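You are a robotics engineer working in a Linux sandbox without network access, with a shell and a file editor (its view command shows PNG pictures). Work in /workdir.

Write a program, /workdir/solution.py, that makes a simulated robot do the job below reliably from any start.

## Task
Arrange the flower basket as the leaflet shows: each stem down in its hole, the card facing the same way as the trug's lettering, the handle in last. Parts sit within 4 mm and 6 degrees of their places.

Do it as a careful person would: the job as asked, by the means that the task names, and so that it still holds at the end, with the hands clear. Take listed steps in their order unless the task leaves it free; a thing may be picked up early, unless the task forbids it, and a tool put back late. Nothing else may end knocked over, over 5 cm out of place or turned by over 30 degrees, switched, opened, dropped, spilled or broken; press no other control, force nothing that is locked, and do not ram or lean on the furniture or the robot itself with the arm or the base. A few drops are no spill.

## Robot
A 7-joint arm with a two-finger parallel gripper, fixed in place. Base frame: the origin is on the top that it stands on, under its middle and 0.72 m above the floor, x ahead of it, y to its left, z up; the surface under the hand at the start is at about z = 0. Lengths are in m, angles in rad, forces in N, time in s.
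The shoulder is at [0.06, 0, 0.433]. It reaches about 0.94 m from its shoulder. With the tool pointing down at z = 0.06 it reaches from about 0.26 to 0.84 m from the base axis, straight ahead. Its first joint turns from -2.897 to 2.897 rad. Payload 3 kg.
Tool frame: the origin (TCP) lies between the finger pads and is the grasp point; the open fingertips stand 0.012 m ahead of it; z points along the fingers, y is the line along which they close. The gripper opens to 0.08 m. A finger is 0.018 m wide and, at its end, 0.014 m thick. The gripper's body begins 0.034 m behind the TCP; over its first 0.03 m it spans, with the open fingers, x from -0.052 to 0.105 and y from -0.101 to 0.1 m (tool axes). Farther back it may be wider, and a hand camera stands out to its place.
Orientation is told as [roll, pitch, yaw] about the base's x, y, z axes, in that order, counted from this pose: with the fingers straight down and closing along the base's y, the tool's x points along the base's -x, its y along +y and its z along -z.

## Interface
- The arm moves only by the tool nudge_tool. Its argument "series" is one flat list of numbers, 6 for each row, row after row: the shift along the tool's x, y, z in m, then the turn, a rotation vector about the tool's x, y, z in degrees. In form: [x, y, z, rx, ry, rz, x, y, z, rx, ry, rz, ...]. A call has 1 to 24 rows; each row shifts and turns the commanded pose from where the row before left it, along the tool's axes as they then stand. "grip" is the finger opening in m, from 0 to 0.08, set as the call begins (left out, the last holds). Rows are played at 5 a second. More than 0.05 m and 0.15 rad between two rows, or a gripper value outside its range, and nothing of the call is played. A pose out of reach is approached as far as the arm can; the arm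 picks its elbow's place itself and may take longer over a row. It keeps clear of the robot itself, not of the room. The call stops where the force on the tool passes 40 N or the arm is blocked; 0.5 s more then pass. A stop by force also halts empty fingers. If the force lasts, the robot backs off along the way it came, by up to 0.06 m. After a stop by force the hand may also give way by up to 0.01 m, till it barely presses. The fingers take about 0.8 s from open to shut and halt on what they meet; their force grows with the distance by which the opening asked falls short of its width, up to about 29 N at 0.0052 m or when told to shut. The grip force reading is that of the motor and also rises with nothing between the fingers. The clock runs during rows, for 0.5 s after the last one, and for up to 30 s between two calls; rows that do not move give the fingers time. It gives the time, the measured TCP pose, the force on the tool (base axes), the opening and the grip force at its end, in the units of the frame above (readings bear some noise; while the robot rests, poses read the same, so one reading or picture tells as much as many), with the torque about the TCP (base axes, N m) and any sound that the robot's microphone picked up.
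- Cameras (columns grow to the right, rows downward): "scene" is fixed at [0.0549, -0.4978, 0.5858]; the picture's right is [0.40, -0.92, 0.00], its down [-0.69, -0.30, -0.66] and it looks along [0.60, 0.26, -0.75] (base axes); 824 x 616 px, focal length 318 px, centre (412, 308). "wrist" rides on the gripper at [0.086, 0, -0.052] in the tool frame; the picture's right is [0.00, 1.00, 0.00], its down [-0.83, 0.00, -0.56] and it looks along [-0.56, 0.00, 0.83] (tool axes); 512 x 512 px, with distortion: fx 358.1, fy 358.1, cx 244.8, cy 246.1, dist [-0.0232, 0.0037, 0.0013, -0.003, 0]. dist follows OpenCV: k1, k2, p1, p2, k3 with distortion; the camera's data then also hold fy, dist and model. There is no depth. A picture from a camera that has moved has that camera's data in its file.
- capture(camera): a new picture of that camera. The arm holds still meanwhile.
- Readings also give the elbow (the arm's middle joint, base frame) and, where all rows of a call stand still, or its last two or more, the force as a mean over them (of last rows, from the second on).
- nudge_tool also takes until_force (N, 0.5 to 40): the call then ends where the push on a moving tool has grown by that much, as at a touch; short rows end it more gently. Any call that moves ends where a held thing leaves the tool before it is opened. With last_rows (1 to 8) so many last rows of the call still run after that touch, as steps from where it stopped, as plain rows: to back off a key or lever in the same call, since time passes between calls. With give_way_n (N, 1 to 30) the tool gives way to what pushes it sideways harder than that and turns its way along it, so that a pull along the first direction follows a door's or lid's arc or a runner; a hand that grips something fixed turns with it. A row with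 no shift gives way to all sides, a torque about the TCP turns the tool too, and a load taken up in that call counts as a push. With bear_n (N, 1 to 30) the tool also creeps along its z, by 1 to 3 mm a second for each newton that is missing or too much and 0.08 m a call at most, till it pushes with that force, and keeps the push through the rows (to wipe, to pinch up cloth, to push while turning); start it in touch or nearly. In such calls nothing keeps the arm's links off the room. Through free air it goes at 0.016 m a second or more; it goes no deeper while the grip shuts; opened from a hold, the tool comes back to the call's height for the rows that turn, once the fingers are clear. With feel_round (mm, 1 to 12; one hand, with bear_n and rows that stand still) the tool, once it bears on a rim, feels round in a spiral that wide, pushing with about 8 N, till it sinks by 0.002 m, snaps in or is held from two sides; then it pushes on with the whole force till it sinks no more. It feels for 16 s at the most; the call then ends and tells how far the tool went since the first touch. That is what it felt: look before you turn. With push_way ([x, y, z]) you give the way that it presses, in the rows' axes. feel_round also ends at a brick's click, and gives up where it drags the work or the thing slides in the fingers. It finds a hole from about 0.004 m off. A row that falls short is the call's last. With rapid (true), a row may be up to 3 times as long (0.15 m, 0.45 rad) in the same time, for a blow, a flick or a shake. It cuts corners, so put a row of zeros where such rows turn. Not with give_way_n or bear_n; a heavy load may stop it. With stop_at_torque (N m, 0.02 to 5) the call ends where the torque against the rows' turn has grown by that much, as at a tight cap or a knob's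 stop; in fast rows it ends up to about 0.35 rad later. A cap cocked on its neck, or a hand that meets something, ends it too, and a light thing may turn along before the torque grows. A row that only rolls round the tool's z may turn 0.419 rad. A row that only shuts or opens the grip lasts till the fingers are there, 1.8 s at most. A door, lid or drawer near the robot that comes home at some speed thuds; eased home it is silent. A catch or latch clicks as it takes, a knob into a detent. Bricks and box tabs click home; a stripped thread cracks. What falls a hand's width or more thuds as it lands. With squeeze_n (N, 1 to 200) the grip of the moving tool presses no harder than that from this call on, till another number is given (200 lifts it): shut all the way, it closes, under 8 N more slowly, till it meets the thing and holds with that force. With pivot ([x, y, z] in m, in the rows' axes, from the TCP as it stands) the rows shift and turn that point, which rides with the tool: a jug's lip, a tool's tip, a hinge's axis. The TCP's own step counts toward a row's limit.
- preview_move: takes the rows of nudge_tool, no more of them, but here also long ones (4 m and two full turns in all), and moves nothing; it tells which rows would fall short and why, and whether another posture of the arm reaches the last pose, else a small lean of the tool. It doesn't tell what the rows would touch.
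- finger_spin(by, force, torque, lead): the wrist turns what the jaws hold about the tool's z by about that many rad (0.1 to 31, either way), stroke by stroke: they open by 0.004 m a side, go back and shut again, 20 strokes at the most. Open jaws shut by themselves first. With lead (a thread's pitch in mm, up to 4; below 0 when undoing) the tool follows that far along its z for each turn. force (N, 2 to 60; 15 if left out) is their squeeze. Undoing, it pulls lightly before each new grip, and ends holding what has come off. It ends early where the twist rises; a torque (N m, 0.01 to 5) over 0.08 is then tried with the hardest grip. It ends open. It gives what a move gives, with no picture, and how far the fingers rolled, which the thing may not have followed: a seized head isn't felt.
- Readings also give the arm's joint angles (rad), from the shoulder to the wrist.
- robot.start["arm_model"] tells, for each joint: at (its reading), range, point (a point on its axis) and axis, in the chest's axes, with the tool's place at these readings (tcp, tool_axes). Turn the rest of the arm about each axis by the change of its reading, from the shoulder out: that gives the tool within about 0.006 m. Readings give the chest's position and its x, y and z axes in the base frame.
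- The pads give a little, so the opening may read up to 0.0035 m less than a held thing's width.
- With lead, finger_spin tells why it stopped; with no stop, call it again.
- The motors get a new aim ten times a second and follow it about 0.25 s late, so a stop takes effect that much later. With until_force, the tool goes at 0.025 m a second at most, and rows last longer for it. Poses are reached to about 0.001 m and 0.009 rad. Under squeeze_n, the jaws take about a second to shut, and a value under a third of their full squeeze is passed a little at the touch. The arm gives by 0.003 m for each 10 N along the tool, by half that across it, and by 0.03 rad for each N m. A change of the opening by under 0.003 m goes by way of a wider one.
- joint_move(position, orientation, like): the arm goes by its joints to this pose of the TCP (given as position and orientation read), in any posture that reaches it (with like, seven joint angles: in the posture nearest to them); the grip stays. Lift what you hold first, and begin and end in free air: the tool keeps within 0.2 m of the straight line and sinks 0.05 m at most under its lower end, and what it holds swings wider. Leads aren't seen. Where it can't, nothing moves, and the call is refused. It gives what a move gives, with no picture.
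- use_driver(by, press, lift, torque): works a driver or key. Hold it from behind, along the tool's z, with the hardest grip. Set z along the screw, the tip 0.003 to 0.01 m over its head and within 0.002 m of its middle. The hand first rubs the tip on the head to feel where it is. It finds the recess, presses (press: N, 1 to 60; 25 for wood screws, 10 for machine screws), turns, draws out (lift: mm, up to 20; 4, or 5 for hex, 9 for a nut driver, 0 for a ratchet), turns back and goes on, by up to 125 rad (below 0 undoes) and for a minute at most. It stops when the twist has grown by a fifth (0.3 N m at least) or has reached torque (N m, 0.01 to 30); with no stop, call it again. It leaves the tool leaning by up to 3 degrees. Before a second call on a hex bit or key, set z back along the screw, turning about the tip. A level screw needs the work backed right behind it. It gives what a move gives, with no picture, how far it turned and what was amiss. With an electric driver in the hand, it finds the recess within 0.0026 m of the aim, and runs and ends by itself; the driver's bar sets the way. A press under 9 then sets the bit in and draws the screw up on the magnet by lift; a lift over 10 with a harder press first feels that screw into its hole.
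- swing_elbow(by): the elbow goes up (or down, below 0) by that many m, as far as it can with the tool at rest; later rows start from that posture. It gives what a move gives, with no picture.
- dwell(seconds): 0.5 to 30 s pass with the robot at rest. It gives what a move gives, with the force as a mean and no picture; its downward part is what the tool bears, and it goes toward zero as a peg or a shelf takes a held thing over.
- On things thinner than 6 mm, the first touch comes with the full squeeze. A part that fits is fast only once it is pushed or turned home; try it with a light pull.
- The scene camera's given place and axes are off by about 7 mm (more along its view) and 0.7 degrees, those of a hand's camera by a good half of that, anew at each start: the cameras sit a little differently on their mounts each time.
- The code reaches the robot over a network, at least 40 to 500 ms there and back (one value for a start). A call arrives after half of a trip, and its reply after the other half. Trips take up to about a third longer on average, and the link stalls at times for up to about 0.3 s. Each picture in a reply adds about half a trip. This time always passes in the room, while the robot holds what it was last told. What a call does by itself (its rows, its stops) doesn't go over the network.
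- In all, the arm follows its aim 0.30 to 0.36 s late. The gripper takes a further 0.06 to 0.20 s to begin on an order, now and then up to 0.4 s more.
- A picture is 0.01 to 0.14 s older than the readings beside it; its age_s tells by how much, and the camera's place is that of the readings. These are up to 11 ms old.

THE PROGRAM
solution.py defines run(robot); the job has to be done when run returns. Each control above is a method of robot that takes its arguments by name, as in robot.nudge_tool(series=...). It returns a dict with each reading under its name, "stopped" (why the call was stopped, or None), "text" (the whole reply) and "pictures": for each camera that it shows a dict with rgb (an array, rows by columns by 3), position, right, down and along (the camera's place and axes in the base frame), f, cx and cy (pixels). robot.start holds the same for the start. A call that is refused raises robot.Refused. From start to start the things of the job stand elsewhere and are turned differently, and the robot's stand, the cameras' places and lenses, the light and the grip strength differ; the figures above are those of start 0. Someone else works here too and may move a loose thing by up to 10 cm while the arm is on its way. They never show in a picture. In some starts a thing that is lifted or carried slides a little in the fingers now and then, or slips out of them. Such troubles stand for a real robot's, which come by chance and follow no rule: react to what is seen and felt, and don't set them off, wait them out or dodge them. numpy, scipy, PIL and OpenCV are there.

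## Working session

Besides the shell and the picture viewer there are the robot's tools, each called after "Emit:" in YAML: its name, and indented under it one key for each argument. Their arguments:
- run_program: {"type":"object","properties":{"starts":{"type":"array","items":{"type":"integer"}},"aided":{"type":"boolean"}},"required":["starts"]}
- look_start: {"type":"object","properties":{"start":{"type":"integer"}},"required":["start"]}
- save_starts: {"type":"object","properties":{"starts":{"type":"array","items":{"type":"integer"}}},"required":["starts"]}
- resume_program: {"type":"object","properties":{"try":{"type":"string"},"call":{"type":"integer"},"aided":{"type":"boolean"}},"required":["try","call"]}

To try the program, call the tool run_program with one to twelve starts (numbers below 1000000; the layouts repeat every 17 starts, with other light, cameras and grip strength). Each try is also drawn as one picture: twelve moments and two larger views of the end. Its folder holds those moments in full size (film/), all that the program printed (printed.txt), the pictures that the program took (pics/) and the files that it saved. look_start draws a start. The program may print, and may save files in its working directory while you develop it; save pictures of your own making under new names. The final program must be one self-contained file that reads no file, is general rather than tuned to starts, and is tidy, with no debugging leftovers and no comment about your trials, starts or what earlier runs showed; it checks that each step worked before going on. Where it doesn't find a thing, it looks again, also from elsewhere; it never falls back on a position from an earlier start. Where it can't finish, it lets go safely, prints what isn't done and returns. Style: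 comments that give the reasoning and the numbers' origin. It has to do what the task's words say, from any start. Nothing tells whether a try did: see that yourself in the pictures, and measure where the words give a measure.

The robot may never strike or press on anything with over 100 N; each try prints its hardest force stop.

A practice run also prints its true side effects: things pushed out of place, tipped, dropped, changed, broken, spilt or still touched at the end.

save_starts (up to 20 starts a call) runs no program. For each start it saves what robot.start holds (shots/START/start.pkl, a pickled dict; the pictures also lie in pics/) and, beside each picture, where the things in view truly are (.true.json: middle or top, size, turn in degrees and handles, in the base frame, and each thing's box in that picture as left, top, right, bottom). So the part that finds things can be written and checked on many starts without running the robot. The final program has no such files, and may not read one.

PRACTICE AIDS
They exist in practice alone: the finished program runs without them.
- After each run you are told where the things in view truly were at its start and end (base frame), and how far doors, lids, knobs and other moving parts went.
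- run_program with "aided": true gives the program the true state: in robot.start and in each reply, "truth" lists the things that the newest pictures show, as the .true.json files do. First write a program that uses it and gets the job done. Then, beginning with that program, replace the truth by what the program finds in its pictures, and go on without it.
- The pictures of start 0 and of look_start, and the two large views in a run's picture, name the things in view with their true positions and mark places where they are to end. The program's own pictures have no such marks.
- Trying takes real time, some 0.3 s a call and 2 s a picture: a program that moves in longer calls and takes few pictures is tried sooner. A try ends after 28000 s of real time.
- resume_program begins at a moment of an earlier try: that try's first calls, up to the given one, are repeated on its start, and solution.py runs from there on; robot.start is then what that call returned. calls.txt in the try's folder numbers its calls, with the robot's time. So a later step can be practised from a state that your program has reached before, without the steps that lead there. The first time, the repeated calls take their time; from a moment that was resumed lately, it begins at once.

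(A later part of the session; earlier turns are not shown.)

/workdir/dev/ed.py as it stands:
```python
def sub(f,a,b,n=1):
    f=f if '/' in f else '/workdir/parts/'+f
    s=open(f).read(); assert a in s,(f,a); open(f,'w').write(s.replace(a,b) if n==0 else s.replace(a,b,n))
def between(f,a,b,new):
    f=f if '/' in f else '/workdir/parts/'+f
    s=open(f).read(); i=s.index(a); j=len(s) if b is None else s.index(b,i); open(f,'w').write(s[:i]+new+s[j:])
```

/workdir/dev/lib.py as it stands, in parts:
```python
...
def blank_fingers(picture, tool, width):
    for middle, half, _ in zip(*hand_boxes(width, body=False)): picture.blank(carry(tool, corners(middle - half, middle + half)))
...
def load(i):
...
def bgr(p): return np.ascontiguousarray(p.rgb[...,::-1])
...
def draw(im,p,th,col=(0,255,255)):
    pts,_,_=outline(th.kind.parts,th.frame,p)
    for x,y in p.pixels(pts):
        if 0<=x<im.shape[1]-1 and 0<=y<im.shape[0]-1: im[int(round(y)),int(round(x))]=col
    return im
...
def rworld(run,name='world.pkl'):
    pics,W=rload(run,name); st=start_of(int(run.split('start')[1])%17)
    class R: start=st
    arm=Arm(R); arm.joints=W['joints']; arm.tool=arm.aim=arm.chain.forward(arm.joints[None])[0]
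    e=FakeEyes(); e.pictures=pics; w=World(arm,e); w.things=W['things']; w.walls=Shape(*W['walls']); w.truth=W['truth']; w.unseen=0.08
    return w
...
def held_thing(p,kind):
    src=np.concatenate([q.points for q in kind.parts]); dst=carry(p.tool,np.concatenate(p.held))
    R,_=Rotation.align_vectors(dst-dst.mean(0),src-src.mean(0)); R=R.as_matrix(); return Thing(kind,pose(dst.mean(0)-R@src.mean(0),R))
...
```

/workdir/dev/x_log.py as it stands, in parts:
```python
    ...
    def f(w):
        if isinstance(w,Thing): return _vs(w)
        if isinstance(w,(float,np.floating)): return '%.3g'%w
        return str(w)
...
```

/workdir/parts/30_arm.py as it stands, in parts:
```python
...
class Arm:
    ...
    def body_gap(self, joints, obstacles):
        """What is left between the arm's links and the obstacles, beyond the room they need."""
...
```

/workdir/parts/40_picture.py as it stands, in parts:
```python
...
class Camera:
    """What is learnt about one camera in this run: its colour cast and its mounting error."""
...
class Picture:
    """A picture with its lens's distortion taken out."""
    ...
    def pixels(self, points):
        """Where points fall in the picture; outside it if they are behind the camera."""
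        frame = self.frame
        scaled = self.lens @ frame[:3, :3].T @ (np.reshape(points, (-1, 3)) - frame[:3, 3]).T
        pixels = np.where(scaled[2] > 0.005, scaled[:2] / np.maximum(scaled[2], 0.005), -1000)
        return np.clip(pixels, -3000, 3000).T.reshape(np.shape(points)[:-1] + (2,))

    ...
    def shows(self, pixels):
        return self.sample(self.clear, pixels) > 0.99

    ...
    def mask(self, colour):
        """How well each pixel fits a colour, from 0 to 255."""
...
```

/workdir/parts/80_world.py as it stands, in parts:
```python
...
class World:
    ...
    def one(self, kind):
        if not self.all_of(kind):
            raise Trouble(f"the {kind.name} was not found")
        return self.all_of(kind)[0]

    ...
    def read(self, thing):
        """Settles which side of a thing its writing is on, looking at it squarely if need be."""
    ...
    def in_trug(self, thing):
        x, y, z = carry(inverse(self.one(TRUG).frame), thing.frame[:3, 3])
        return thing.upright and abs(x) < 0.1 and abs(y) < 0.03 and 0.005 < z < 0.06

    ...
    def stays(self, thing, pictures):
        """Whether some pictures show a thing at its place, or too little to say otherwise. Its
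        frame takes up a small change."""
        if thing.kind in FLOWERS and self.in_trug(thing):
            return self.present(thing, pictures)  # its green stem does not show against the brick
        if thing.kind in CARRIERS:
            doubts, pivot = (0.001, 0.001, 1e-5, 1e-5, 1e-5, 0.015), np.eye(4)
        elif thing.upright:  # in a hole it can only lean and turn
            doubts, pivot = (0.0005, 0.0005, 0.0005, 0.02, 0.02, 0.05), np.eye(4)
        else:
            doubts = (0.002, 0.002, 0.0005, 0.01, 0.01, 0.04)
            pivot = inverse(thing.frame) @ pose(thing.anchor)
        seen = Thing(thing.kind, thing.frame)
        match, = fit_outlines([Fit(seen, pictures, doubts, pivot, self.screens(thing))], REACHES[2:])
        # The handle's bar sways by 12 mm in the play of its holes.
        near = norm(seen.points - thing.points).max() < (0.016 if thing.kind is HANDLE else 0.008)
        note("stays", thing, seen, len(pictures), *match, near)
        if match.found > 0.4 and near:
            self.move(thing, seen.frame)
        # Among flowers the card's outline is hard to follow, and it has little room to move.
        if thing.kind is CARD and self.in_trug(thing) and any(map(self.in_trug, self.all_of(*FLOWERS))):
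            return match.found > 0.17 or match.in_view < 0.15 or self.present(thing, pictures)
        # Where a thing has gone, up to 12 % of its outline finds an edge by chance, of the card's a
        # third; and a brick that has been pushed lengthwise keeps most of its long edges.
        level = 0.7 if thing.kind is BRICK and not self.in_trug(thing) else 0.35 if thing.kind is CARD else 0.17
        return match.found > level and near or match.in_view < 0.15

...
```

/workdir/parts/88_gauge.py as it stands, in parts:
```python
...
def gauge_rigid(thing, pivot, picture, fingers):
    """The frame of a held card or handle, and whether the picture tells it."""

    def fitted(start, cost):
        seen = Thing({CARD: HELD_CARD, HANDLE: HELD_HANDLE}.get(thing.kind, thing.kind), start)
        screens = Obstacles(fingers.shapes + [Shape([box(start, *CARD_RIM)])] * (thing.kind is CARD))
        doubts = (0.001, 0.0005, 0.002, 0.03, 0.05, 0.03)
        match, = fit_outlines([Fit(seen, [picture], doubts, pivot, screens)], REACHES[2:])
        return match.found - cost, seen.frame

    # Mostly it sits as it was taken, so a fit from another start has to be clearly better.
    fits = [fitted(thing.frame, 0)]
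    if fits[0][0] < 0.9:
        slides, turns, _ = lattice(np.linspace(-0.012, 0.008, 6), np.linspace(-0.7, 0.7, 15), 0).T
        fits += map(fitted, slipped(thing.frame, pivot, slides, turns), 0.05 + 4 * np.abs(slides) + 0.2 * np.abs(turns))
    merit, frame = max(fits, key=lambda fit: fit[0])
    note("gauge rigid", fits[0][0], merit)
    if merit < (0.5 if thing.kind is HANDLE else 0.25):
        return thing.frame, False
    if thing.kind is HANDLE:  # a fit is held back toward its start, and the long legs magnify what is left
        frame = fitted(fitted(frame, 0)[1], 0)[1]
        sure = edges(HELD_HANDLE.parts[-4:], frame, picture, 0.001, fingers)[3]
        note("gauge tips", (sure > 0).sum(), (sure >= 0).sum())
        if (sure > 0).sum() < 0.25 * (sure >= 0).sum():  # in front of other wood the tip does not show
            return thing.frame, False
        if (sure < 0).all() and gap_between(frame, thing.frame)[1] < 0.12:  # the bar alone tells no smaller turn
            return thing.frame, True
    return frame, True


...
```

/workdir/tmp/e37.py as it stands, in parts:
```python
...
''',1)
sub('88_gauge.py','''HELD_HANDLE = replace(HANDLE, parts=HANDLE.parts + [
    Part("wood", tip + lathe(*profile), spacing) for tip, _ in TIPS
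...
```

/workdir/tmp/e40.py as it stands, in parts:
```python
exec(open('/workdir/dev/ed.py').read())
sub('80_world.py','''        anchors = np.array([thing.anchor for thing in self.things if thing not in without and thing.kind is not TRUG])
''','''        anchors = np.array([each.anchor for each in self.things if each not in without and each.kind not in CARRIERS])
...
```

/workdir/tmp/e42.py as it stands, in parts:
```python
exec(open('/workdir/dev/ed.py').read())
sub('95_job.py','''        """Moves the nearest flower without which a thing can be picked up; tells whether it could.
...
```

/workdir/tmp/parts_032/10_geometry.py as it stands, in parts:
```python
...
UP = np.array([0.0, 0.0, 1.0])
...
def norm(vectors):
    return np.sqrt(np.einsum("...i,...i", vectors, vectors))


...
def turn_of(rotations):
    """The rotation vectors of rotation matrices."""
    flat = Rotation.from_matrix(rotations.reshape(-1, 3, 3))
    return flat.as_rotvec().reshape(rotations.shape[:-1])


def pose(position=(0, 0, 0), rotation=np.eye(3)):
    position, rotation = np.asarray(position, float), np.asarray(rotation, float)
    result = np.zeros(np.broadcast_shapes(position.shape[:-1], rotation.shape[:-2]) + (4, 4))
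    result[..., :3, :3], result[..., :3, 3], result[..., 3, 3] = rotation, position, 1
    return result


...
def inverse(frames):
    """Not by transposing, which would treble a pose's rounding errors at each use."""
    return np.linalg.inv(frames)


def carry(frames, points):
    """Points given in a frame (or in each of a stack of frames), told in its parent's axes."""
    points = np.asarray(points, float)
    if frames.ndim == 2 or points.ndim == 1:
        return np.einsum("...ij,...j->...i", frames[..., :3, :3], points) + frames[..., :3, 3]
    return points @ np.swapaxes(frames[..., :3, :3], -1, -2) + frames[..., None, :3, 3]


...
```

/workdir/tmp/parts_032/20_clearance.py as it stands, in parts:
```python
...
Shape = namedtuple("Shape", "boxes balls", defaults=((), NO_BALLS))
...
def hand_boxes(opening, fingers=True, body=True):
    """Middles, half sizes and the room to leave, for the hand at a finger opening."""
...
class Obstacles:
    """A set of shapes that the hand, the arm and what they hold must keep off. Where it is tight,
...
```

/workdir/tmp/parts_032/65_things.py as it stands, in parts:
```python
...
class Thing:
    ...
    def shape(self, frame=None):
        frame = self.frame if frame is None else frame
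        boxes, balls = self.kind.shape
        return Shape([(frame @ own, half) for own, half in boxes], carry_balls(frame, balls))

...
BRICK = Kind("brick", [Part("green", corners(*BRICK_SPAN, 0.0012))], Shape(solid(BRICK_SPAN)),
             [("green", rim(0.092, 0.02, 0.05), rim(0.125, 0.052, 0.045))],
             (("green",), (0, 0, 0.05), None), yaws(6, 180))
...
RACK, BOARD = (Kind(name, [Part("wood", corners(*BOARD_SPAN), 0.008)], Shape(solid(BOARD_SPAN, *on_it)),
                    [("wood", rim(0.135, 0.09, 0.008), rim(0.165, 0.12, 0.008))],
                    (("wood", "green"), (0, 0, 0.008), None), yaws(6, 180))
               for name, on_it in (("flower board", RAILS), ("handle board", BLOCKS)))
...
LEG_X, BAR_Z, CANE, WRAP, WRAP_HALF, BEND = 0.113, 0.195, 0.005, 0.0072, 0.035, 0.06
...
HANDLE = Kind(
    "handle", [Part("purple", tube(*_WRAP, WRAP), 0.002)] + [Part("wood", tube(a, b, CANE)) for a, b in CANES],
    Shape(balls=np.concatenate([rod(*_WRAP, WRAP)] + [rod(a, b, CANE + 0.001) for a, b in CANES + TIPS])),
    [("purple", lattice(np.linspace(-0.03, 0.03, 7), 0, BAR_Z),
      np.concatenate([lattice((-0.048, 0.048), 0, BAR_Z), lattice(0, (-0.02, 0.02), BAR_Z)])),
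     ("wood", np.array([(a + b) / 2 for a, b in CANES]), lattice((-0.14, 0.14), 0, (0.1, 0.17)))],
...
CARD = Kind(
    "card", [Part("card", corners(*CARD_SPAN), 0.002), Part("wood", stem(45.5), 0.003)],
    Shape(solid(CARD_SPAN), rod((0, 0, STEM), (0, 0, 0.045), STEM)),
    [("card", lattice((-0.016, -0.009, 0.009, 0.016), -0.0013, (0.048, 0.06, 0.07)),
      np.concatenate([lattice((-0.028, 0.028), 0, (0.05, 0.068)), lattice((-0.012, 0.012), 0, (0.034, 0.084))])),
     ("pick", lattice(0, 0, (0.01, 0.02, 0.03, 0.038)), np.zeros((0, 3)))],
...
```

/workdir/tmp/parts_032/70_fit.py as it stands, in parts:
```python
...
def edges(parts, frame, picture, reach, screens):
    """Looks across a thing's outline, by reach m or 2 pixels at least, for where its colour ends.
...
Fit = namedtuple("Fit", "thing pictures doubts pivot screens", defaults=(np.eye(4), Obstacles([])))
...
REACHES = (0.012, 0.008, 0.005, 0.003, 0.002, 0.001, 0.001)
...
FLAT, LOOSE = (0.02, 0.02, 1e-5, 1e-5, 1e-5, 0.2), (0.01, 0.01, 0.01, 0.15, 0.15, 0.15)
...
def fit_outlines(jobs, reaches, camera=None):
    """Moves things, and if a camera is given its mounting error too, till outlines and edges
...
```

View /workdir/tmp/a.png

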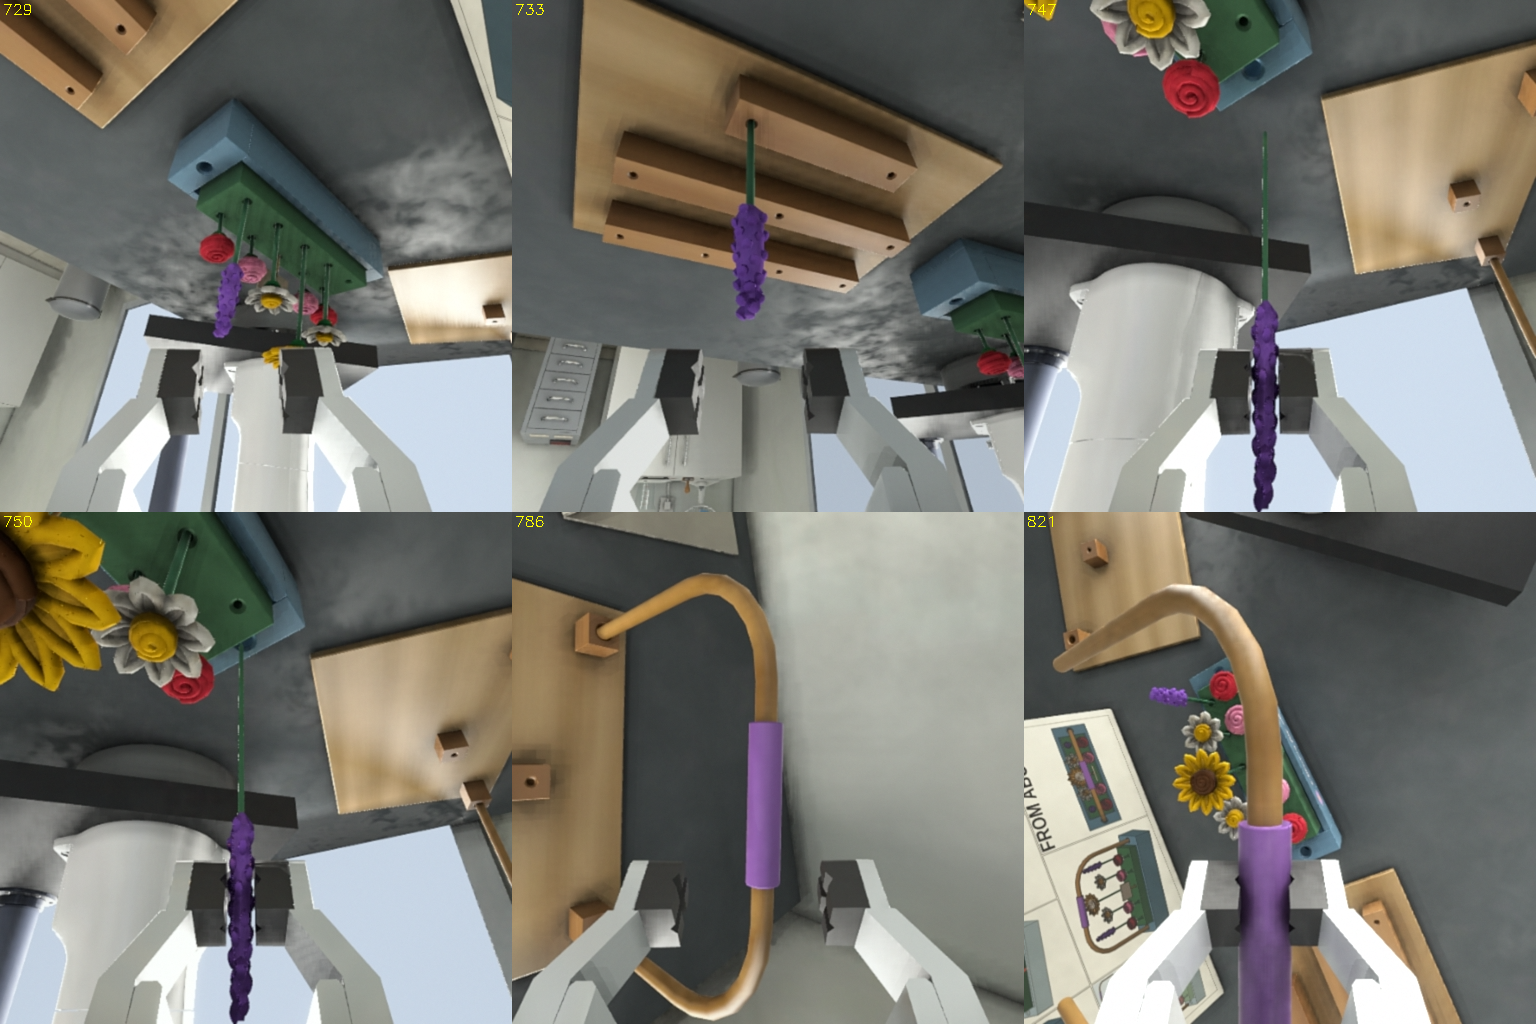

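```bash
cd /workdir; export OMP_NUM_THREADS=1; sed -n 6,127p parts/40_picture.py; cat > tmp/g4.py <<'E'
exec(open('/workdir/dev/lib.py').read())
def bycall(run,calls):
    d='/workdir/runs/'+run; W=pickle.load(open(d+'/end.pkl','rb')); cam=Camera(); cam.error=W['error']; cam.balance=W['balance']; cam.samples=[0]*99
    files=sorted(glob.glob(d+'/pics/*_wrist.png'),key=lambda f:int(os.path.basename(f).split('_')[0])); js=[json.load(open(f[:-3]+'json')) for f in files]
    E=np.array([j['position'] for j in js]); out={}
    for m in W['pics']:
        if m['call'] in calls:
            dd=norm(E-carry(m['tool'],(0.086,0,-0.052))); i=dd.argmin()
            if dd[i]>0.004: continue
            j=dict(js[i]); j['rgb']=cv2.imread(files[i])[...,::-1]; p=Picture(j,cam); p.__dict__.update(m); blank_fingers(p,p.tool,p.width); out[m['call']]=p
    return out,W
if 'g4' in sys.argv[0]:
  P,W=bycall('033_start111',(728,743,748,751,783,786,790)); print(list(P),W['balance'])
  ims=[]
  for c in list(P)[:3]:
    p=P[c]; im=bgr(p)
    if p.held: draw(im,p,held_thing(p,HANDLE))
    ims.append(np.vstack([im,cv2.cvtColor((255*p.mask('wood').astype(float)/max(p.mask('wood').max(),1e-6)).astype(np.uint8),cv2.COLOR_GRAY2BGR)]))
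  cv2.imwrite('/workdir/tmp/b.png',np.hstack(ims))
E
python3 -W ignore tmp/g4.py 2>&1 | tail -5 | cut -c1-200
```

```text
# Hue, how far it may be off, and the least and most saturation of each material, read from
# pictures with the colour cast taken out. The table and the walls stay under 0.1 of saturation.
COLOURS = {"blue": (205, 18, 0.16, 2), "green": (120, 66, 0.05, 2), "wood": (28, 13, 0.25, 0.78),
           "yellow": (44, 12, 0.62, 2), "purple": (272, 24, 0.20, 2), "pink": (334, 14, 0.20, 0.58),
           "red": (353, 11, 0.55, 2)}


def ramp(values, level, width):
    """Goes from 0 to 1 as values pass level, over width."""
    return np.clip((values - level) / width + 0.5, 0, 1)


class Camera:
    """What is learnt about one camera in this run: its colour cast and its mounting error."""

    def __init__(self):
        self.error, self.balance, self.samples = np.eye(4), np.ones(3), []

    def learn_colours(self, rgb):
        """Takes the darker greys of the first dozen pictures for the table: one alone may not show
        it. What is grey is told loosely at first, and again once the cast is roughly known."""
        if len(self.samples) < 12:
            self.samples.append(rgb[::4, ::4].reshape(-1, 3) + 1.0)
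            pixels, self.balance = np.concatenate(self.samples), np.ones(3)
            for evenness in (0.6, 0.8):
                least, _, most = np.sort(pixels * self.balance).T
                grey = pixels[(least > evenness * most) & (most > 30)]
                grey = grey[grey[:, 1] < 1.5 * np.percentile(grey[:, 1], 15)]
                self.balance = np.median(grey[:, 1:2] / grey, 0)


class Picture:
    """A picture with its lens's distortion taken out."""

    def __init__(self, data, camera):
        self.camera, self.focal = camera, data["f"]
        self.masks, self.masks_balance = {}, None  # they hold for the balance that they were made with
        self.lens = np.array([[data["f"], 0, data["cx"]], [0, data.get("fy", data["f"]), data["cy"]], [0, 0, 1]])
        axes = np.column_stack([data["right"], data["down"], data["along"]])
        self.given = pose(data["position"], Rotation.from_matrix(axes).as_matrix())
        rgb = np.ascontiguousarray(data["rgb"], np.uint8)
        source = cv2.initUndistortRectifyMap(self.lens, np.array(data.get("dist", np.zeros(5)), float),
                                             None, self.lens, rgb.shape[1::-1], cv2.CV_32FC1)
        self.rgb = cv2.remap(rgb, *source, cv2.INTER_CUBIC, borderMode=cv2.BORDER_REPLICATE)
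        self.clear = np.full(rgb.shape[:2], 255, np.uint8)  # 0 where the fingers are
        camera.learn_colours(self.rgb)

    @property
    def frame(self):
        return self.given @ self.camera.error

    @property
    def eye(self):
        return self.frame[:3, 3]

    def pixels(self, points):
        """Where points fall in the picture; outside it if they are behind the camera."""
        frame = self.frame
        scaled = self.lens @ frame[:3, :3].T @ (np.reshape(points, (-1, 3)) - frame[:3, 3]).T
        pixels = np.where(scaled[2] > 0.005, scaled[:2] / np.maximum(scaled[2], 0.005), -1000)
        return np.clip(pixels, -3000, 3000).T.reshape(np.shape(points)[:-1] + (2,))

    def rays(self, pixels):
        scaled = np.column_stack([pixels, np.ones(len(pixels))])
        return unit(scaled @ np.linalg.inv(self.lens).T) @ self.frame[:3, :3].T

    def scale(self, points):
        """Pixels to a metre at these points."""
        return self.focal / np.maximum((points - self.eye) @ self.frame[:3, 2], 0.01)

    def blank(self, points):
        """Leaves out the part of the picture that a convex body covers, with 4 pixels to spare."""
        along = self.frame[:3, 2]
        ahead = points + np.maximum(0.01 - (points - self.eye) @ along, 0)[:, None] * along
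        hull = cv2.convexHull(self.pixels(ahead).round().astype(np.int32))
        cv2.fillConvexPoly(self.clear, hull, 0)
        cv2.polylines(self.clear, [hull], True, 0, 8)

    def shows(self, pixels):
        return self.sample(self.clear, pixels) > 0.99

    @staticmethod
    def sample(image, pixels):
        """An image's values between its pixels, with 255 as 1; 0 outside it."""
        count = pixels.size // 2
        rows = np.zeros((count // 4096 + 1, min(count + 1, 4096), 2), np.float32)  # remap's size limit
        rows.reshape(-1, 2)[:count] = pixels.reshape(-1, 2)
        values = cv2.remap(image, rows, None, cv2.INTER_LINEAR).reshape(-1, *image.shape[2:])
        return values[:count].reshape(pixels.shape[:-1] + image.shape[2:]) / np.float32(255)

    def balanced(self):
        """The picture without its colour cast, smoothed just enough to quiet the grain."""
        return cv2.GaussianBlur(self.rgb * self.camera.balance.astype(np.float32), (0, 0), 0.7) + 3

    def mask(self, colour):
        """How well each pixel fits a colour, from 0 to 255."""
        if self.masks_balance is not self.camera.balance:
            rgb, self.masks_balance = self.balanced(), self.camera.balance
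            hue, saturation, value = cv2.split(cv2.cvtColor(rgb, cv2.COLOR_RGB2HSV))
            fits = {name: ramp(-np.abs((hue - middle + 180) % 360 - 180), -off, 6)
                    * ramp(saturation, least, 0.1) * ramp(-saturation, -most, 0.1)
                    for name, (middle, off, least, most) in COLOURS.items()}
            # A thin stem blurs into its ground. Grey, wood and the trug's blue all have their
            # green halfway between their red and blue, so any more than that is the stem's.
            fits["green"] *= ramp(1 - (rgb[..., 0] + rgb[..., 2]) / (2 * rgb[..., 1]), 0.11, 0.1)
            # The light varies more than twofold over the table, so paper and petals are told by
            # being greyish and brighter than what is round them, or by lying on wood.
            around = cv2.blur(cv2.erode(cv2.blur(value, (7, 7)), np.ones((15, 15))), (51, 51))
            bright = ramp(value / around + 0.5 * cv2.blur(fits["wood"], (41, 41)), 1.5, 0.3)
            fits["pale"] = bright * ramp(-saturation, -0.3, 0.07) * (1 - fits["blue"]) * (1 - fits["green"])
            # In the shade the card is as dark as the table, but it stays cream: its green is 10 to
            # 28 % over its blue, and its red is 5 % less than that of wood with the same share.
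            red, green, blue = cv2.split(np.log(cv2.GaussianBlur(rgb, (0, 0), 0.8)))
            cream = ramp(-np.abs(green - blue - 0.195), -0.12, 0.04) * ramp(red - green, 0.02, 0.03) \
                * ramp(0.48 * (green - blue) - (red - green), -0.045, 0.025)
            paper = np.maximum(cream, fits["pale"] * ramp(-saturation, -0.22, 0.06))
            fits["card"] = cv2.morphologyEx(paper, cv2.MORPH_CLOSE, disc(2))
            # Its pick is a thin line that is browner than its ground, even where that is the board.
            fits["pick"] = fits["wood"] * ramp(cv2.morphologyEx(red - blue, cv2.MORPH_TOPHAT, disc(5)), 0.07, 0.06)
            self.masks = {name: (255 * fit).astype(np.uint8) for name, fit in fits.items()}
        return self.masks[colour]
[728, 743, 748, 751, 783, 786, 790] [1.0588 1.     1.0122]
```

View /workdir/tmp/b.png

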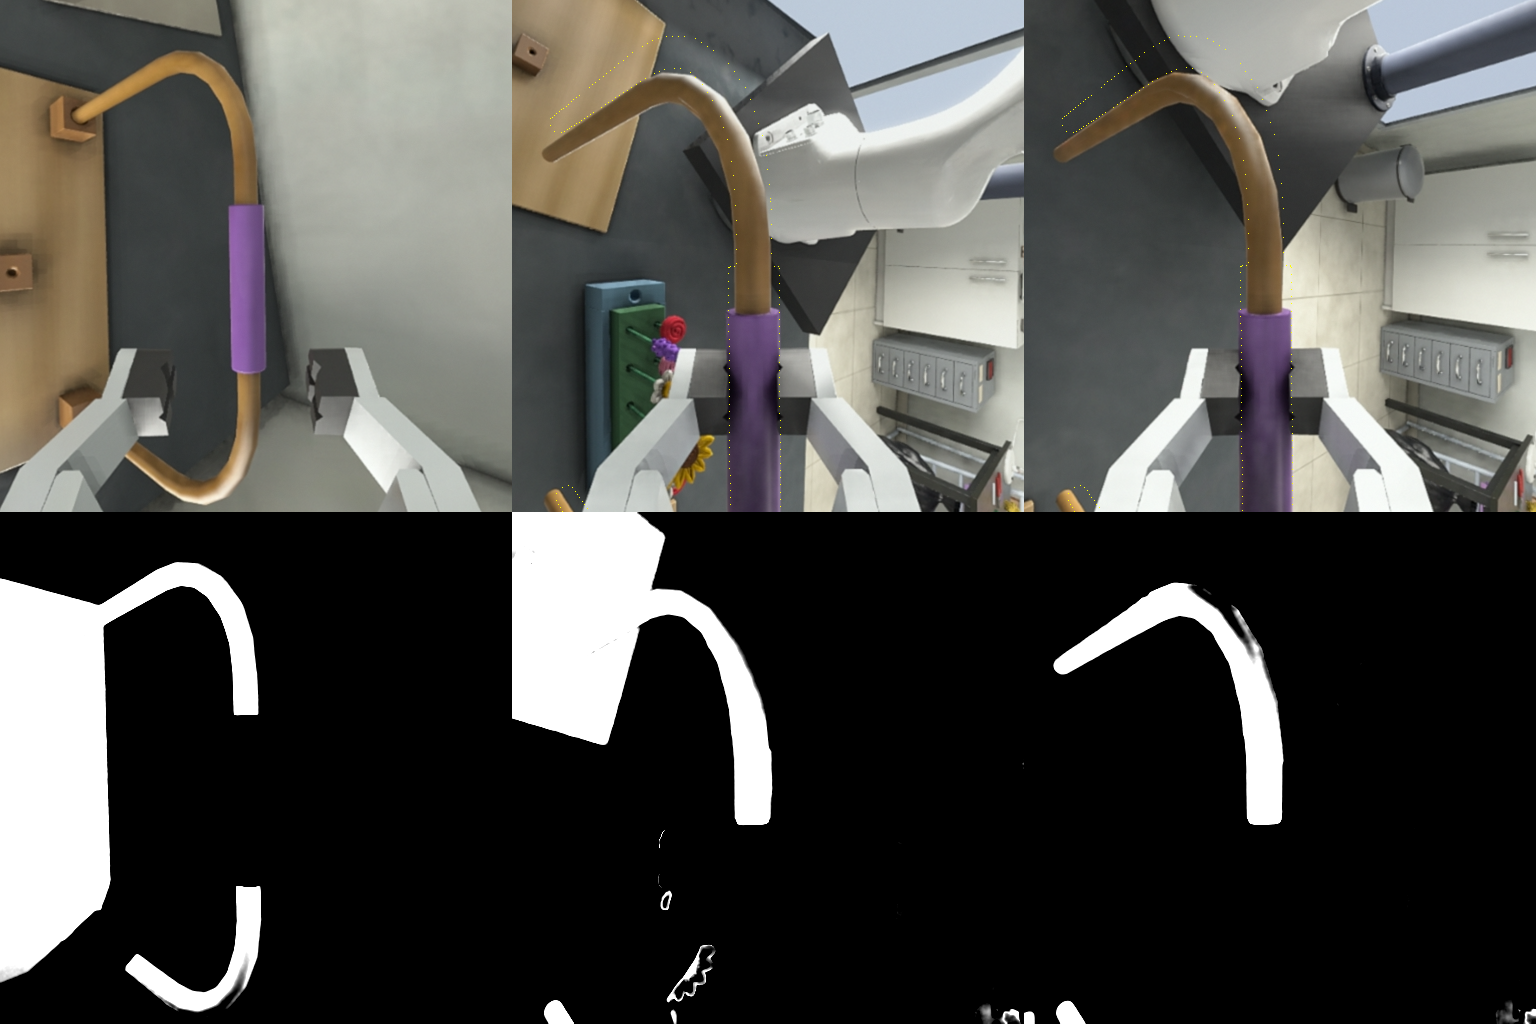

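```bash
cd /workdir; export OMP_NUM_THREADS=1; grep -h "follow <handle\|START <handle\|START <card" runs/033_start111/log.txt | cut -c1-260; sed -n '37,58p' tmp/l111.txt | cut -c1-170; grep "stop" tmp/l111.txt | head -14 | cut -c1-100; echo; echo "handle stays (1 view, in blocks):"; grep -h "stays <handle \[" runs/0[23]*/log.txt | awk '$(NF-3)==1{printf "%.2f ",$(NF-2)}' | tr ' ' '\n' | sort -n | tr '\n' ' '; echo; echo "board stays:"; grep -h "stays <handle board\|stays <flower board" runs/0[23]*/log.txt | awk '{printf "%.2f ",$(NF-2)}' | tr ' ' '\n' | sort -n | tr '\n' ' '
```

```text
[41|58|7] follow <handle board [ 0.198 -0.26   0.018] z[ 0. -0.  1.]> <handle board [ 0.201 -0.256  0.018] z[ 0. -0.  1.]> <handle board [ 0.201 -0.256  0.018] z[0. 0. 1.]> 0.893 0.893
[63|85|10] follow <handle board [ 0.201 -0.256  0.018] z[ 0. -0.  1.]> <handle board [ 0.2   -0.257  0.018] z[0. 0. 1.]> <handle board [ 0.2   -0.257  0.018] z[-0.  0.  1.]> 0.732 0.733
[139|183|30] START <handle board [ 0.2   -0.257  0.018] z[-0.  0.  1.]>
[139|183|30] START <handle [ 0.239 -0.315  0.109] z[0. 0. 1.]>
[139|183|30] START <card [ 0.212 -0.275  0.045] z[-0.01  0.01  1.  ]>
[225|360|69] stays <brick [0.373 0.047 0.041]> 2 0.975 0.544 True
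[225|360|69] PLAN card in hole 3 of the front row 0.758 <card [ 0.212 -0.275 0.045]> 9/w40/z66/o58 False
[241|382|70] stays <card [ 0.213 -0.275 0.045]> 1 0.873 0.798 True
[243|387|70] reached <card [ 0.213 -0.275 0.045]> [ 0.1 -0.2 -1. ]
[244|389|70] gripped 0.0394 0.04
[264|439|77] gauge rigid 1 1
[264|439|77] gauge <card [0.39 0.029 0.139]> [-0.4 -0.5 0. ] [-0.2 -0.8 0.2] 0.0394
[267|440|78] stays <trug [0.373 0.045 0.025]> 2 0.928 0.66 True
[267|440|78] stays <brick [0.373 0.047 0.041]> 2 0.994 0.555 True
[272|447|78] above <card [0.36 0.058 0.112]>
[274|454|78] felt <card [0.36 0.057 0.079]> [0.7 1.1] depth 27.6 of 0.028 False False
[285|470|79] stays <trug [0.373 0.046 0.025]> 2 0.939 0.7 True
[285|470|79] stays <brick [0.373 0.047 0.041]> 2 0.905 0.545 True
[285|470|79] card turn <card [0.36 0.058 0.079]> 2 0.881 0.757 0.762 0.167 0.119
[285|470|79] stays <card [0.36 0.058 0.079]> 2 0.887 0.808 True
[285|470|79] front <card [0.36 0.058 0.079]> 1.5
[285|470|83] PLAN pink rose in hole 2 of the front row 0.131 <pink rose [0.507 0.267 0.043]> 20/w30/z63/o46 False
[290|480|83] stays <pink rose [0.507 0.267 0.043]> 1 0.833 0.78 True
[292|485|83] reached <pink rose [0.507 0.267 0.043]> [ 0.5 -0.2 -0.3]
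[293|486|83] gripped 0.0132 0.03
[298|492|84] stem end -0.0006 -0.65 0.987
[298|492|84] stem end 0.0471 -1.1 0.767
[171|277|63] stop row 10: touch [0.0, -0.3, 0.4]
[393|640|93] stop row 9: touchs [-0.5, 0.4, -0.4]
[397|645|93] stop row 6: touchs [-0.8, -0.5, 0.6]
[467|760|102] stop row 12: touch [-0.1, -0.6, 0.3]
[577|928|113] stop row 8: touchs [-0.8, 0.8, 1.2]
[584|937|113] stop row 8: touchs [-0.5, 0.5, 1.9]
[591|946|113] stop row 10: touch [-0.1, -0.1, -0.1]
[600|960|113] stop row 3: touchs [0.4, 0.2, 2.3]
[757|1239|173] stop row 4: touchs [1.3, -0.2, -0.2]
[794|1300|198] stop row 4: touchs [0.3, 0.2, 2.3]
[830|1359|223] stop row 4: touchs [-0.3, 0.7, 1.2]
[850|1412|251] stop row 11: touch [0.7, -0.2, 1.4]
[854|1418|251] stop row 8: touchs [-0.8, -0.4, 0.0]
[861|1427|251] stop row 9: touchs [-1.7, 0.2, 0.5]

handle stays (1 view, in blocks):
0.04 0.22 0.23 0.25 0.28 0.48 0.48 0.51 0.51 0.53 0.53 0.53 0.54 0.54 0.58 0.58 0.58 0.59 0.61 0.62 0.63 0.64 0.64 0.64 0.64 0.65 0.67 0.68 0.69 0.70 0.70 0.70 0.70 0.70 0.70 0.72 0.72 0.72 0.73 0.74 0.75 0.75 0.75 0.75 0.76 0.76 0.78 0.80 0.80 0.82 0.82 0.82 0.82 0.82 0.82 0.82 0.84 0.84 0.85 0.86 0.86 0.87 0.87 0.88 0.89 0.89 0.90 0.91 0.91 0.91 0.92 0.93 0.94 0.95 0.95 0.95 0.98 0.99 0.99 
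board stays:
0.00 0.11 0.51 0.66 0.68 0.70 0.73 0.77 0.77 0.77 0.77 0.77 0.78 0.78 0.79 0.81 0.81 0.82 0.83 0.84 0.88 0.88 0.89 0.89 0.89 0.90 0.90 0.91 0.92 0.92 0.92 0.92 0.92 0.92 0.93 0.93 0.93 0.93 0.93 0.93 0.93 0.94 0.94 0.94 0.95 0.96 0.96 0.96 0.96 0.97 0.97 0.98 0.98 0.98 0.99 0.99 1.00 1.00 
```

```bash
cd /workdir; export OMP_NUM_THREADS=1; sed -n '/^def slipped/,/^def gauge_[rb]/p' parts/88_gauge.py | head -8; cat > tmp/e43.py <<'E'
exec(open('/workdir/dev/ed.py').read())
between('80_world.py','''        # Where a thing has gone, up to 12 %''','''        return match.found > level''','''        # Where a thing has gone, up to 12 % of its outline finds an edge by chance, of the card's a
        # third; and a long thing that has been pushed lengthwise keeps its long edges.
        levels = {CARD: 0.35} if self.in_trug(thing) else {CARD: 0.35, HANDLE: 0.4, BRICK: 0.7, BOARD: 0.7, RACK: 0.7}
''')
sub('80_world.py','return match.found > level and near','return match.found > levels.get(thing.kind, 0.17) and near')
sub('88_gauge.py','''    fits = [fitted(thing.frame, 0)]
    if fits[0][0] < 0.9:
''','''    fits = [fitted(thing.frame @ pose((x, 0, 0)), 4 * abs(x))
            for x in (np.arange(-5, 6) * 0.005 if thing.kind is HANDLE else [0])]
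    if max(merit for merit, _ in fits) < (0.8 if thing.kind is HANDLE else 0.9):
''')
E
python3 tmp/e43.py; cat > tmp/g5.py <<'E'
import sys; sys.argv[0]='x'
exec(open('/workdir/tmp/g4.py').read())
P,W=bycall('033_start111',set(range(230,800)))
for c in (743,748,751,783,786,790):
    p=P[c]; th=held_thing(p,HANDLE); g=inverse(th.frame)@p.tool
    m,h,_=hand_boxes(p.width,body=False); fing=Obstacles([Shape(list(zip(p.tool@pose(m),h)))])
    fr,sure=gauge_rigid(th,pose(BAR_Z*UP,g[:3,:3]),p,fing); d=inverse(th.frame)@fr
    print(c,sure,np.round(1000*d[:3,3],1),np.round(np.degrees(turn_of(d[:3,:3])),1))
W0=pickle.load(open('/workdir/runs/033_start111/world.pkl','rb')); B=[f for n,f in W0['things'] if n=='handle board'][0]
for c,p in P.items():
    b=Thing(BOARD,B)
    if p.shows(p.pixels(b.points)).mean()>0.3 and c<740:
        m,=fit_outlines([Fit(b,[p],FLAT)],REACHES); print(c,np.round(1000*(inverse(B)@b.frame)[:2,3]),round(m.found,2),end=' | ')
E
python3 -W ignore tmp/g5.py 2>&1 | tail -12 | cut -c1-900
```

```text
def slipped(frame, pivot, slides, turns):
    """The frames of a held thing after some slides along its own z and turns between the pads."""
    slips = pose(slides[:, None] * pivot[2, :3] * (1, 0, 1), spin(turns[:, None] * (0, 1, 0)))
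    return frame @ pivot @ slips @ inverse(pivot)


def gauge_brick(brick, pivot, picture, _):
743 False [-0.  0.  0.] [-0. -0.  0.]
748 True [13.7  0.4  0.7] [ 0.4 -0.3 -0.4]
751 True [13.8  0.1  0.4] [ 0.3 -0.4 -0.3]
783 False [-0.  0.  0.] [0. 0. 0.]
786 False [-0.  0.  0.] [0. 0. 0.]
790 True [12.9 -0.6 -0.3] [ 0.1 -0.1 -0. ]
241 [-0. -0.] 0.62 | 280 [5. 1.] 0.83 | 290 [8. 4.] 0.47 | 298 [ 7. -0.] 0.22 | 301 [3. 2.] 0.33 | 314 [ 2. -1.] 0.52 | 384 [4. 2.] 0.48 | 387 [1. 1.] 0.07 | 409 [4. 2.] 0.61 | 484 [1. 1.] 0.78 | 490 [1. 1.] 0.69 | 507 [3. 1.] 0.34 | 510 [2. 0.] 0.41 | 523 [ 1. -0.] 0.59 | 557 [ 4. -1.] 0.94 | 631 [10.  2.] 0.89 | 648 [12.  4.] 0.33 | 656 [11.  3.] 0.48 | 659 [11.  4.] 0.48 | 672 [11.  2.] 0.61 | 690 [11.  2.] 0.92 | 693 [11.  2.] 0.84 | 706 [11.  3.] 0.84 | 709 [7. 2.] 0.41 | 713 [12.  3.] 0.68 | 
```

```bash
cd /workdir; export OMP_NUM_THREADS=1; awk -F'[][|]' '$2>=545 && $2<=632' runs/033_start111/log.txt | grep -v "present\|stem end\|above" | sed 's/ z\[[^]]*\]//g; s/  */ /g' | cut -c1-190; sed -n '556,632p' runs/033_start111/calls.txt | grep -v nudge | cut -c1-160
```

```text
[545|890|109] stays <trug [0.372 0.046 0.025]> <trug [0.372 0.046 0.025]> 2 0.154 0.929 True
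[546|892|109] rows [-0.64 -0.1611 0.5892 2.5605 0.4457 1.1375 0.8813]
[548|896|109] went [1] True [-0.611 -0.157 0.559 2.56 0.44 1.138 0.885]
[549|896|109] sweep [0.37 0.01 0.015] 174 99
[550|897|110] rows [-0.6807 -0.1285 0.3582 2.5456 0.1418 1.2597 -0.3659]
[552|900|110] went [1] True [-0.653 -0.129 0.333 2.545 0.143 1.262 -0.356]
[553|900|110] sweep [ 0.37 -0.02 0.015] 99 19
[554|902|110] rows [-0.6359 0.1397 0.532 2.2318 0.0206 1.2611 0.6173]
[556|904|110] went [1] True [-0.616 0.134 0.508 2.236 0.028 1.262 0.609]
[557|904|110] sweep [ 0.46 -0.08 0.015] 19 7
[558|905|110] rows [-0.7434 -0.1454 0.3348 2.61 0.2776 0.9599 -0.6223]
[560|908|110] went [1] True [-0.724 -0.147 0.318 2.613 0.272 0.956 -0.613]
[561|908|110] sweep [ 0.49 -0.05 0.015] 7 0
[561|908|111] stays <trug [0.372 0.046 0.025]> <trug [0.372 0.046 0.025]> 4 0.785 0.897 True
[561|908|111] stays <brick [0.374 0.045 0.041]> <brick [0.374 0.046 0.041]> 4 0.579 0.407 True
[561|908|111] stays <card [0.361 0.057 0.079]> <card [0.361 0.057 0.079]> 4 0.905 0.764 True
[564|913|112] went [0, 'S', 1] True [-0.967 0.305 -0.136 2.485 1.037 1.792 0.269]
[565|913|112] gauge <daisy [ 0.359 -0.172 0.245]> <daisy [ 0.361 -0.169 0.246]> [ 0.4 -0. -0. ] [-0. 3.9 0.4] 0.0167
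[565|913|112] rows [-0.7649 0.4302 0.0454 2.7717 1.3758 1.4724 -0.0732]
[570|919|112] went [4] True [-0.763 0.424 0.047 2.779 1.381 1.471 -0.075]
[571|919|113] stays <trug [0.372 0.046 0.025]> <trug [0.373 0.046 0.025]> 2 0.315 0.816 True
[571|919|113] stays <brick [0.374 0.046 0.041]> <brick [0.374 0.046 0.041]> 2 0.437 0.612 True
[577|928|113] stopped nudge_tool stopped in row 8: the force on the tool changed by as much as was asked; the commanded pos [-0.8, 0.8, 1.2]
[577|928|113] felt <daisy [0.359 0.006 0.125]> [0.7 1. ] depth -1.37 of 0.028 True True
[584|937|113] stopped nudge_tool stopped in row 8: the force on the tool changed by as much as was asked; the commanded pos [-0.5, 0.5, 1.9]
[584|937|113] felt <daisy [0.358 0.001 0.125]> [-3.8 -0.9] depth -1.15 of 0.028 True True
[591|946|113] stopped nudge_tool stopped in row 10: the force on the tool changed by as much as was asked; the commanded po [-0.1, -0.1, -0.1]
[591|946|113] felt <daisy [0.362 0.01 0.123]> [ 5.6 -0.4] depth 0.939 of 0.028 True True
[600|960|113] stopped nudge_tool stopped in row 3: the force on the tool changed by as much as was asked; the commanded pos [0.4, 0.2, 2.3]
[600|960|113] felt <daisy [0.362 0.009 0.098]> [5. 0.2] depth 26.3 of 0.028 True True
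[603|965|114] rows [-0.5573 0.1322 0.2493 2.4928 0.1513 0.9501 -2.308 ]
[614|981|114] went [10] True [-0.511 0.126 0.206 2.498 0.155 0.942 -2.307]
[615|981|114] stays <trug [0.372 0.046 0.025]> <trug [0.372 0.046 0.025]> 1 0.887 0.707 True
[615|981|114] stays <brick [0.374 0.046 0.041]> <brick [0.373 0.046 0.041]> 1 0.246 0.448 True
[615|981|116] PLAN sunflower in hole 3 of the back row 0.204 <sunflower [0.344 0.309 0.015]> 35/w54/z136/o70 False
[619|991|116] went [0, 'S', 1] True [0.719 0.979 0.033 1.527 0.068 1.396 0.099]
[620|991|116] stays <sunflower [0.344 0.309 0.015]> <sunflower [0.345 0.309 0.015]> 1 0.863 1 True
[622|996|116] reached <sunflower [0.345 0.309 0.015]> [-0.1 -0.2 -0.5]
[623|998|116] gripped 0.0237 0.054
[627|1008|117] went [0, 'S', 1] True [ 0.059 -0.168 0.044 2.62 0.22 1.278 -2.909]
[628|1008|117] gauge <sunflower [0.353 0.067 0.231]> <sunflower [0.353 0.067 0.23 ]> [0.7 0.1 1. ] [ 0.1 0.2 -0.1] 0.0237
[628|1008|117] rows [ 0.0491 0.0857 0.0345 2.5263 0.0476 1.1432 -3.0898]
[630|1010|117] went [1] True [ 0.052 0.086 0.033 2.527 0.049 1.143 -3.087]
[631|1010|117] stays <trug [0.372 0.046 0.025]> <trug [0.372 0.046 0.025]> 2 0.795 0.506 True
[631|1010|118] stays <brick [0.374 0.046 0.041]> <brick [0.374 0.045 0.041]> 2 0.5 0.636 True
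557 904.1 s capture
559 905.6 s preview_move
561 908.0 s capture
562 909.3 s preview_move
563 912.0 s joint_move
565 913.4 s capture
566 914.2 s preview_move
571 919.5 s capture
604 966.2 s preview_move
615 981.2 s capture
617 985.0 s preview_move
618 989.2 s joint_move
620 991.0 s capture
625 1001.6 s preview_move
626 1006.9 s joint_move
628 1008.3 s capture
629 1008.7 s preview_move
631 1010.3 s capture
```

```bash
cd /workdir; export OMP_NUM_THREADS=1; cat > tmp/g6.py <<'E'
import sys; sys.argv[0]='x'
exec(open('/workdir/tmp/g4.py').read())
P,W=bycall('033_start111',set(range(545,640)))
W0=pickle.load(open('/workdir/runs/033_start111/world.pkl','rb')); B=[f for n,f in W0['things'] if n=='handle board'][0]
ims=[]
for c,p in P.items():
    im=bgr(p); q=p.pixels(carry(B,[(-.145,-.1,.008),(.145,-.1,.008),(.145,.1,.008),(-.145,.1,.008)]))
    if q.min()>-900: cv2.polylines(im,[q.round().astype(np.int32)],True,(0,255,255),1)
    im=cv2.resize(im,(340,340),interpolation=cv2.INTER_AREA); cv2.putText(im,str(c),(2,14),0,0.5,(0,255,255)); ims.append(im)
ims=ims[:8]; ims+=[0*ims[0]]*(-len(ims)%4)
cv2.imwrite('/workdir/tmp/b.png',np.vstack([np.hstack(ims[i:i+4]) for i in range(0,len(ims),4)]))
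E
python3 -W ignore tmp/g6.py 2>&1 | tail -3 | cut -c1-200
```

```text
(no output)
```

View /workdir/tmp/b.png

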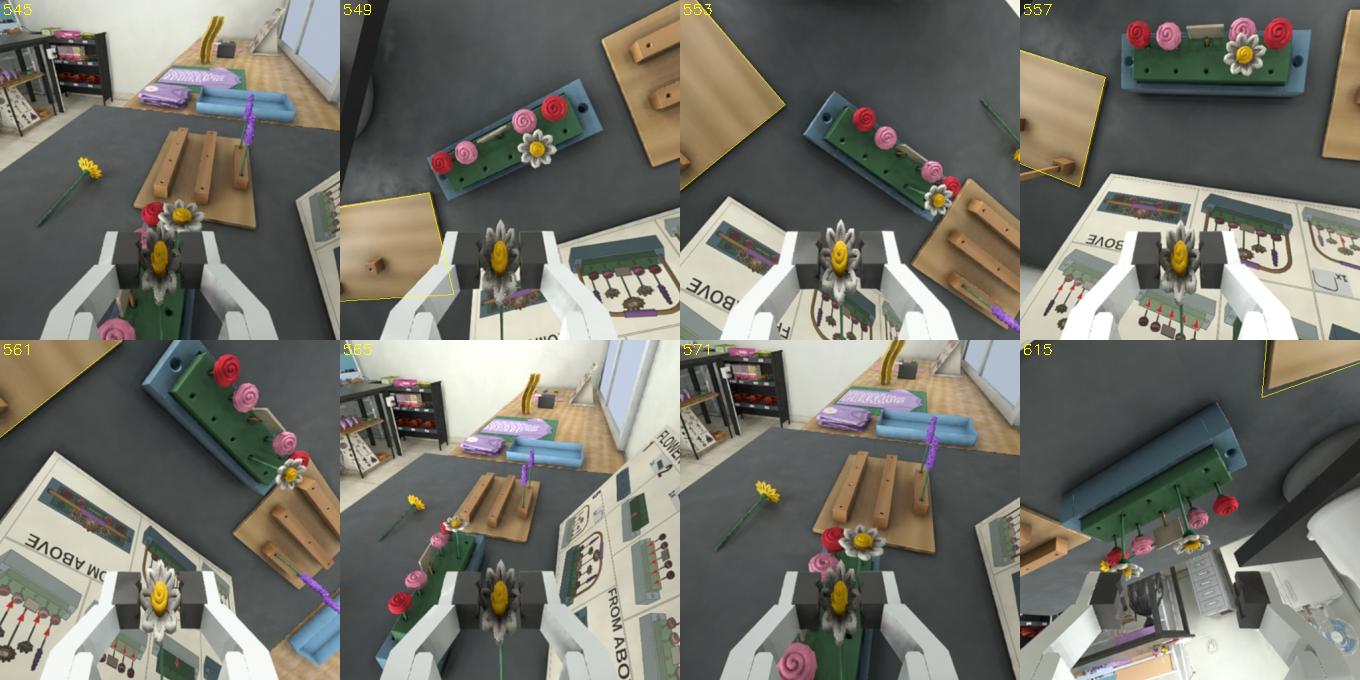

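```bash
cd /workdir; export OMP_NUM_THREADS=1; grep -n "LINKS\|def body_gap" -A14 parts/30_arm.py parts/20_clearance.py | sed -n '1,60p' | cut -d- -f3- | cut -c1-150; sed -n '/def links/,/def [a-k]/p' parts/*.py | head -30; sed -n '/    def follows/,/    def line/p' parts/30_arm.py | head -150; cat > tmp/g7.py <<'E'
exec(open('/workdir/dev/lib.py').read())
w=rworld('033_start111'); a=w.arm; H=Obstacles([w.one(HANDLE).shape()])
for n,q in (('561',[-0.724,-0.147,0.318,2.613,0.272,0.956,-0.613]),('564',[-0.967,0.305,-0.136,2.485,1.037,1.792,0.269]),('570',[-0.763,0.424,0.047,2.779,1.381,1.471,-0.075])):
    print(n,a.body_gap(np.array([q]),H))
E
python3 -W ignore tmp/g7.py 2>&1 | tail -4 | cut -c1-200
```

```text
parts/30_arm.py:224:    def body_gap(self, joints, obstacles):
        """What is left between the arm's links and the obstacles, beyond the room they need."""
        middles, radii = self.chain.link_balls(joints)
        others = Obstacles(shape for shape in obstacles.shapes if shape is not STAND)
        gap = (others.point_gap(middles) - radii).min(1) - ARM_ROOM
        # Only the forearm and the wrist can swing down to the stand.
        far = len(self.chain.links[0][1]) + len(self.chain.links[1][1])
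        to_stand = (Obstacles([STAND]).point_gap(middles[:, far:]) - radii[far:]).min(1)
        return np.minimum(gap, to_stand)

    def shuns(self, joints):
        """Whether a posture is no good for a swing to begin or end in."""
        return joints[3] > Chain.FOLDED or joints[1] < Chain.BACK \
            or len(self.load) > 0 and joints[5] < Chain.BENT \
            or (np.abs(self.refused - joints).max(1) < 0.12).any()
    def follows(self, joints, stops, obstacles):
        """The posture after going straight through some stops with the links clear, else None."""
        way = [stops[0][None]] + [straight(a, b, 0.02, 0.1) for a, b in zip(stops, stops[1:])]
        postures = self.chain.track(joints, np.concatenate(way))
        return postures[-1] if postures is not None and self.body_gap(postures, obstacles).min() > 0 else None

    def _thread(self, stops, obstacles):
        """Goes straight from stop to stop; tells whether it got through. The arm picks its own
        posture, so each stretch is checked again from the one that it really has."""
        return all((not index or self._straight_way(self.joints, self.aim, stop, obstacles, 0.002) is not None)
                   and self.line(stop, rest=int(index == len(stops) - 1)) for index, stop in enumerate(stops))

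    def go(self, joints, stops, obstacles, attempts):
        """Goes to the first of some stops, in a posture from which it can follow the rest; tells
        whether it got there. The robot refuses a swing that comes near anything, itself too, by a
        measure of its own; another way is then sought. A stop ends the move."""
        for attempt in range(attempts):
            legs = self.route(joints, stops[0], obstacles, stops[1:], strain=0.3 + 0.5 * attempt)
            if legs is None:
                note("no route", self.joints, joints)
                if attempt:
                    break
                continue
            arrived = all(self._thread(to, obstacles) if posture is None else self.swing(posture, to)
                          for posture, to in legs)
            note("went", [len(to) if p is None else "S" for p, to in legs], arrived, self.joints)
            if arrived and self.follows(self.joints, stops, obstacles) is not None:
                return True
            if self.stopped:
                break
        return False

    def reachable(self, tools, obstacles, effort=0.1):
        """For each pose the best posture and its cost (infinite where there is none)."""
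        joints, good = self.chain.postures(tools, self.joints)
        cost = self.chain.strain(joints) + effort * np.abs(joints - self.joints).max(-1)
        gap = np.full(good.shape, -1.0)
        gap[good] = self.body_gap(joints[good], obstacles)
        cost = np.where(gap > 0, cost + 20 * np.maximum(0.02 - gap, 0), np.inf)
        best = cost.argmin(1)
        return joints[np.arange(len(tools)), best], cost.min(1)

    def go_to_any(self, tools, costs, obstacles, height):
        """Goes to the cheapest of some poses that is clear, within reach and over a height, if
        there is one. It keeps over that height on the way too, unless it cannot rise to it."""
        wider = Obstacles(obstacles.shapes + [slab(height)])
        self.withdraw(obstacles, height)
        on_the_way = wider if self.lowest(self.aim) > height + 0.03 else obstacles
        gap = np.minimum(wider.hand_gap(tools, hand_boxes(max(self.opening, self.width))),
                         wider.load_gap(tools, self.load))
        costs = np.where(gap > 0.015, costs + 10 * np.maximum(0.03 - gap, 0), np.inf)
        order = cheapest(costs)

        def choices():
            for first in range(0, min(len(order), 400), 80):
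                batch = order[first:first + 80]
                joints, strain = self.reachable(tools[batch], wider)
                yield from ((joints[best], tools[batch[best]]) for best in cheapest(costs[batch] + strain)[:2])

        return any(self.go(joints, [tool], on_the_way, 2) for joints, tool in itertools.islice(choices(), 3))
561 [0.1857]
564 [0.0819]
570 [0.0632]
```

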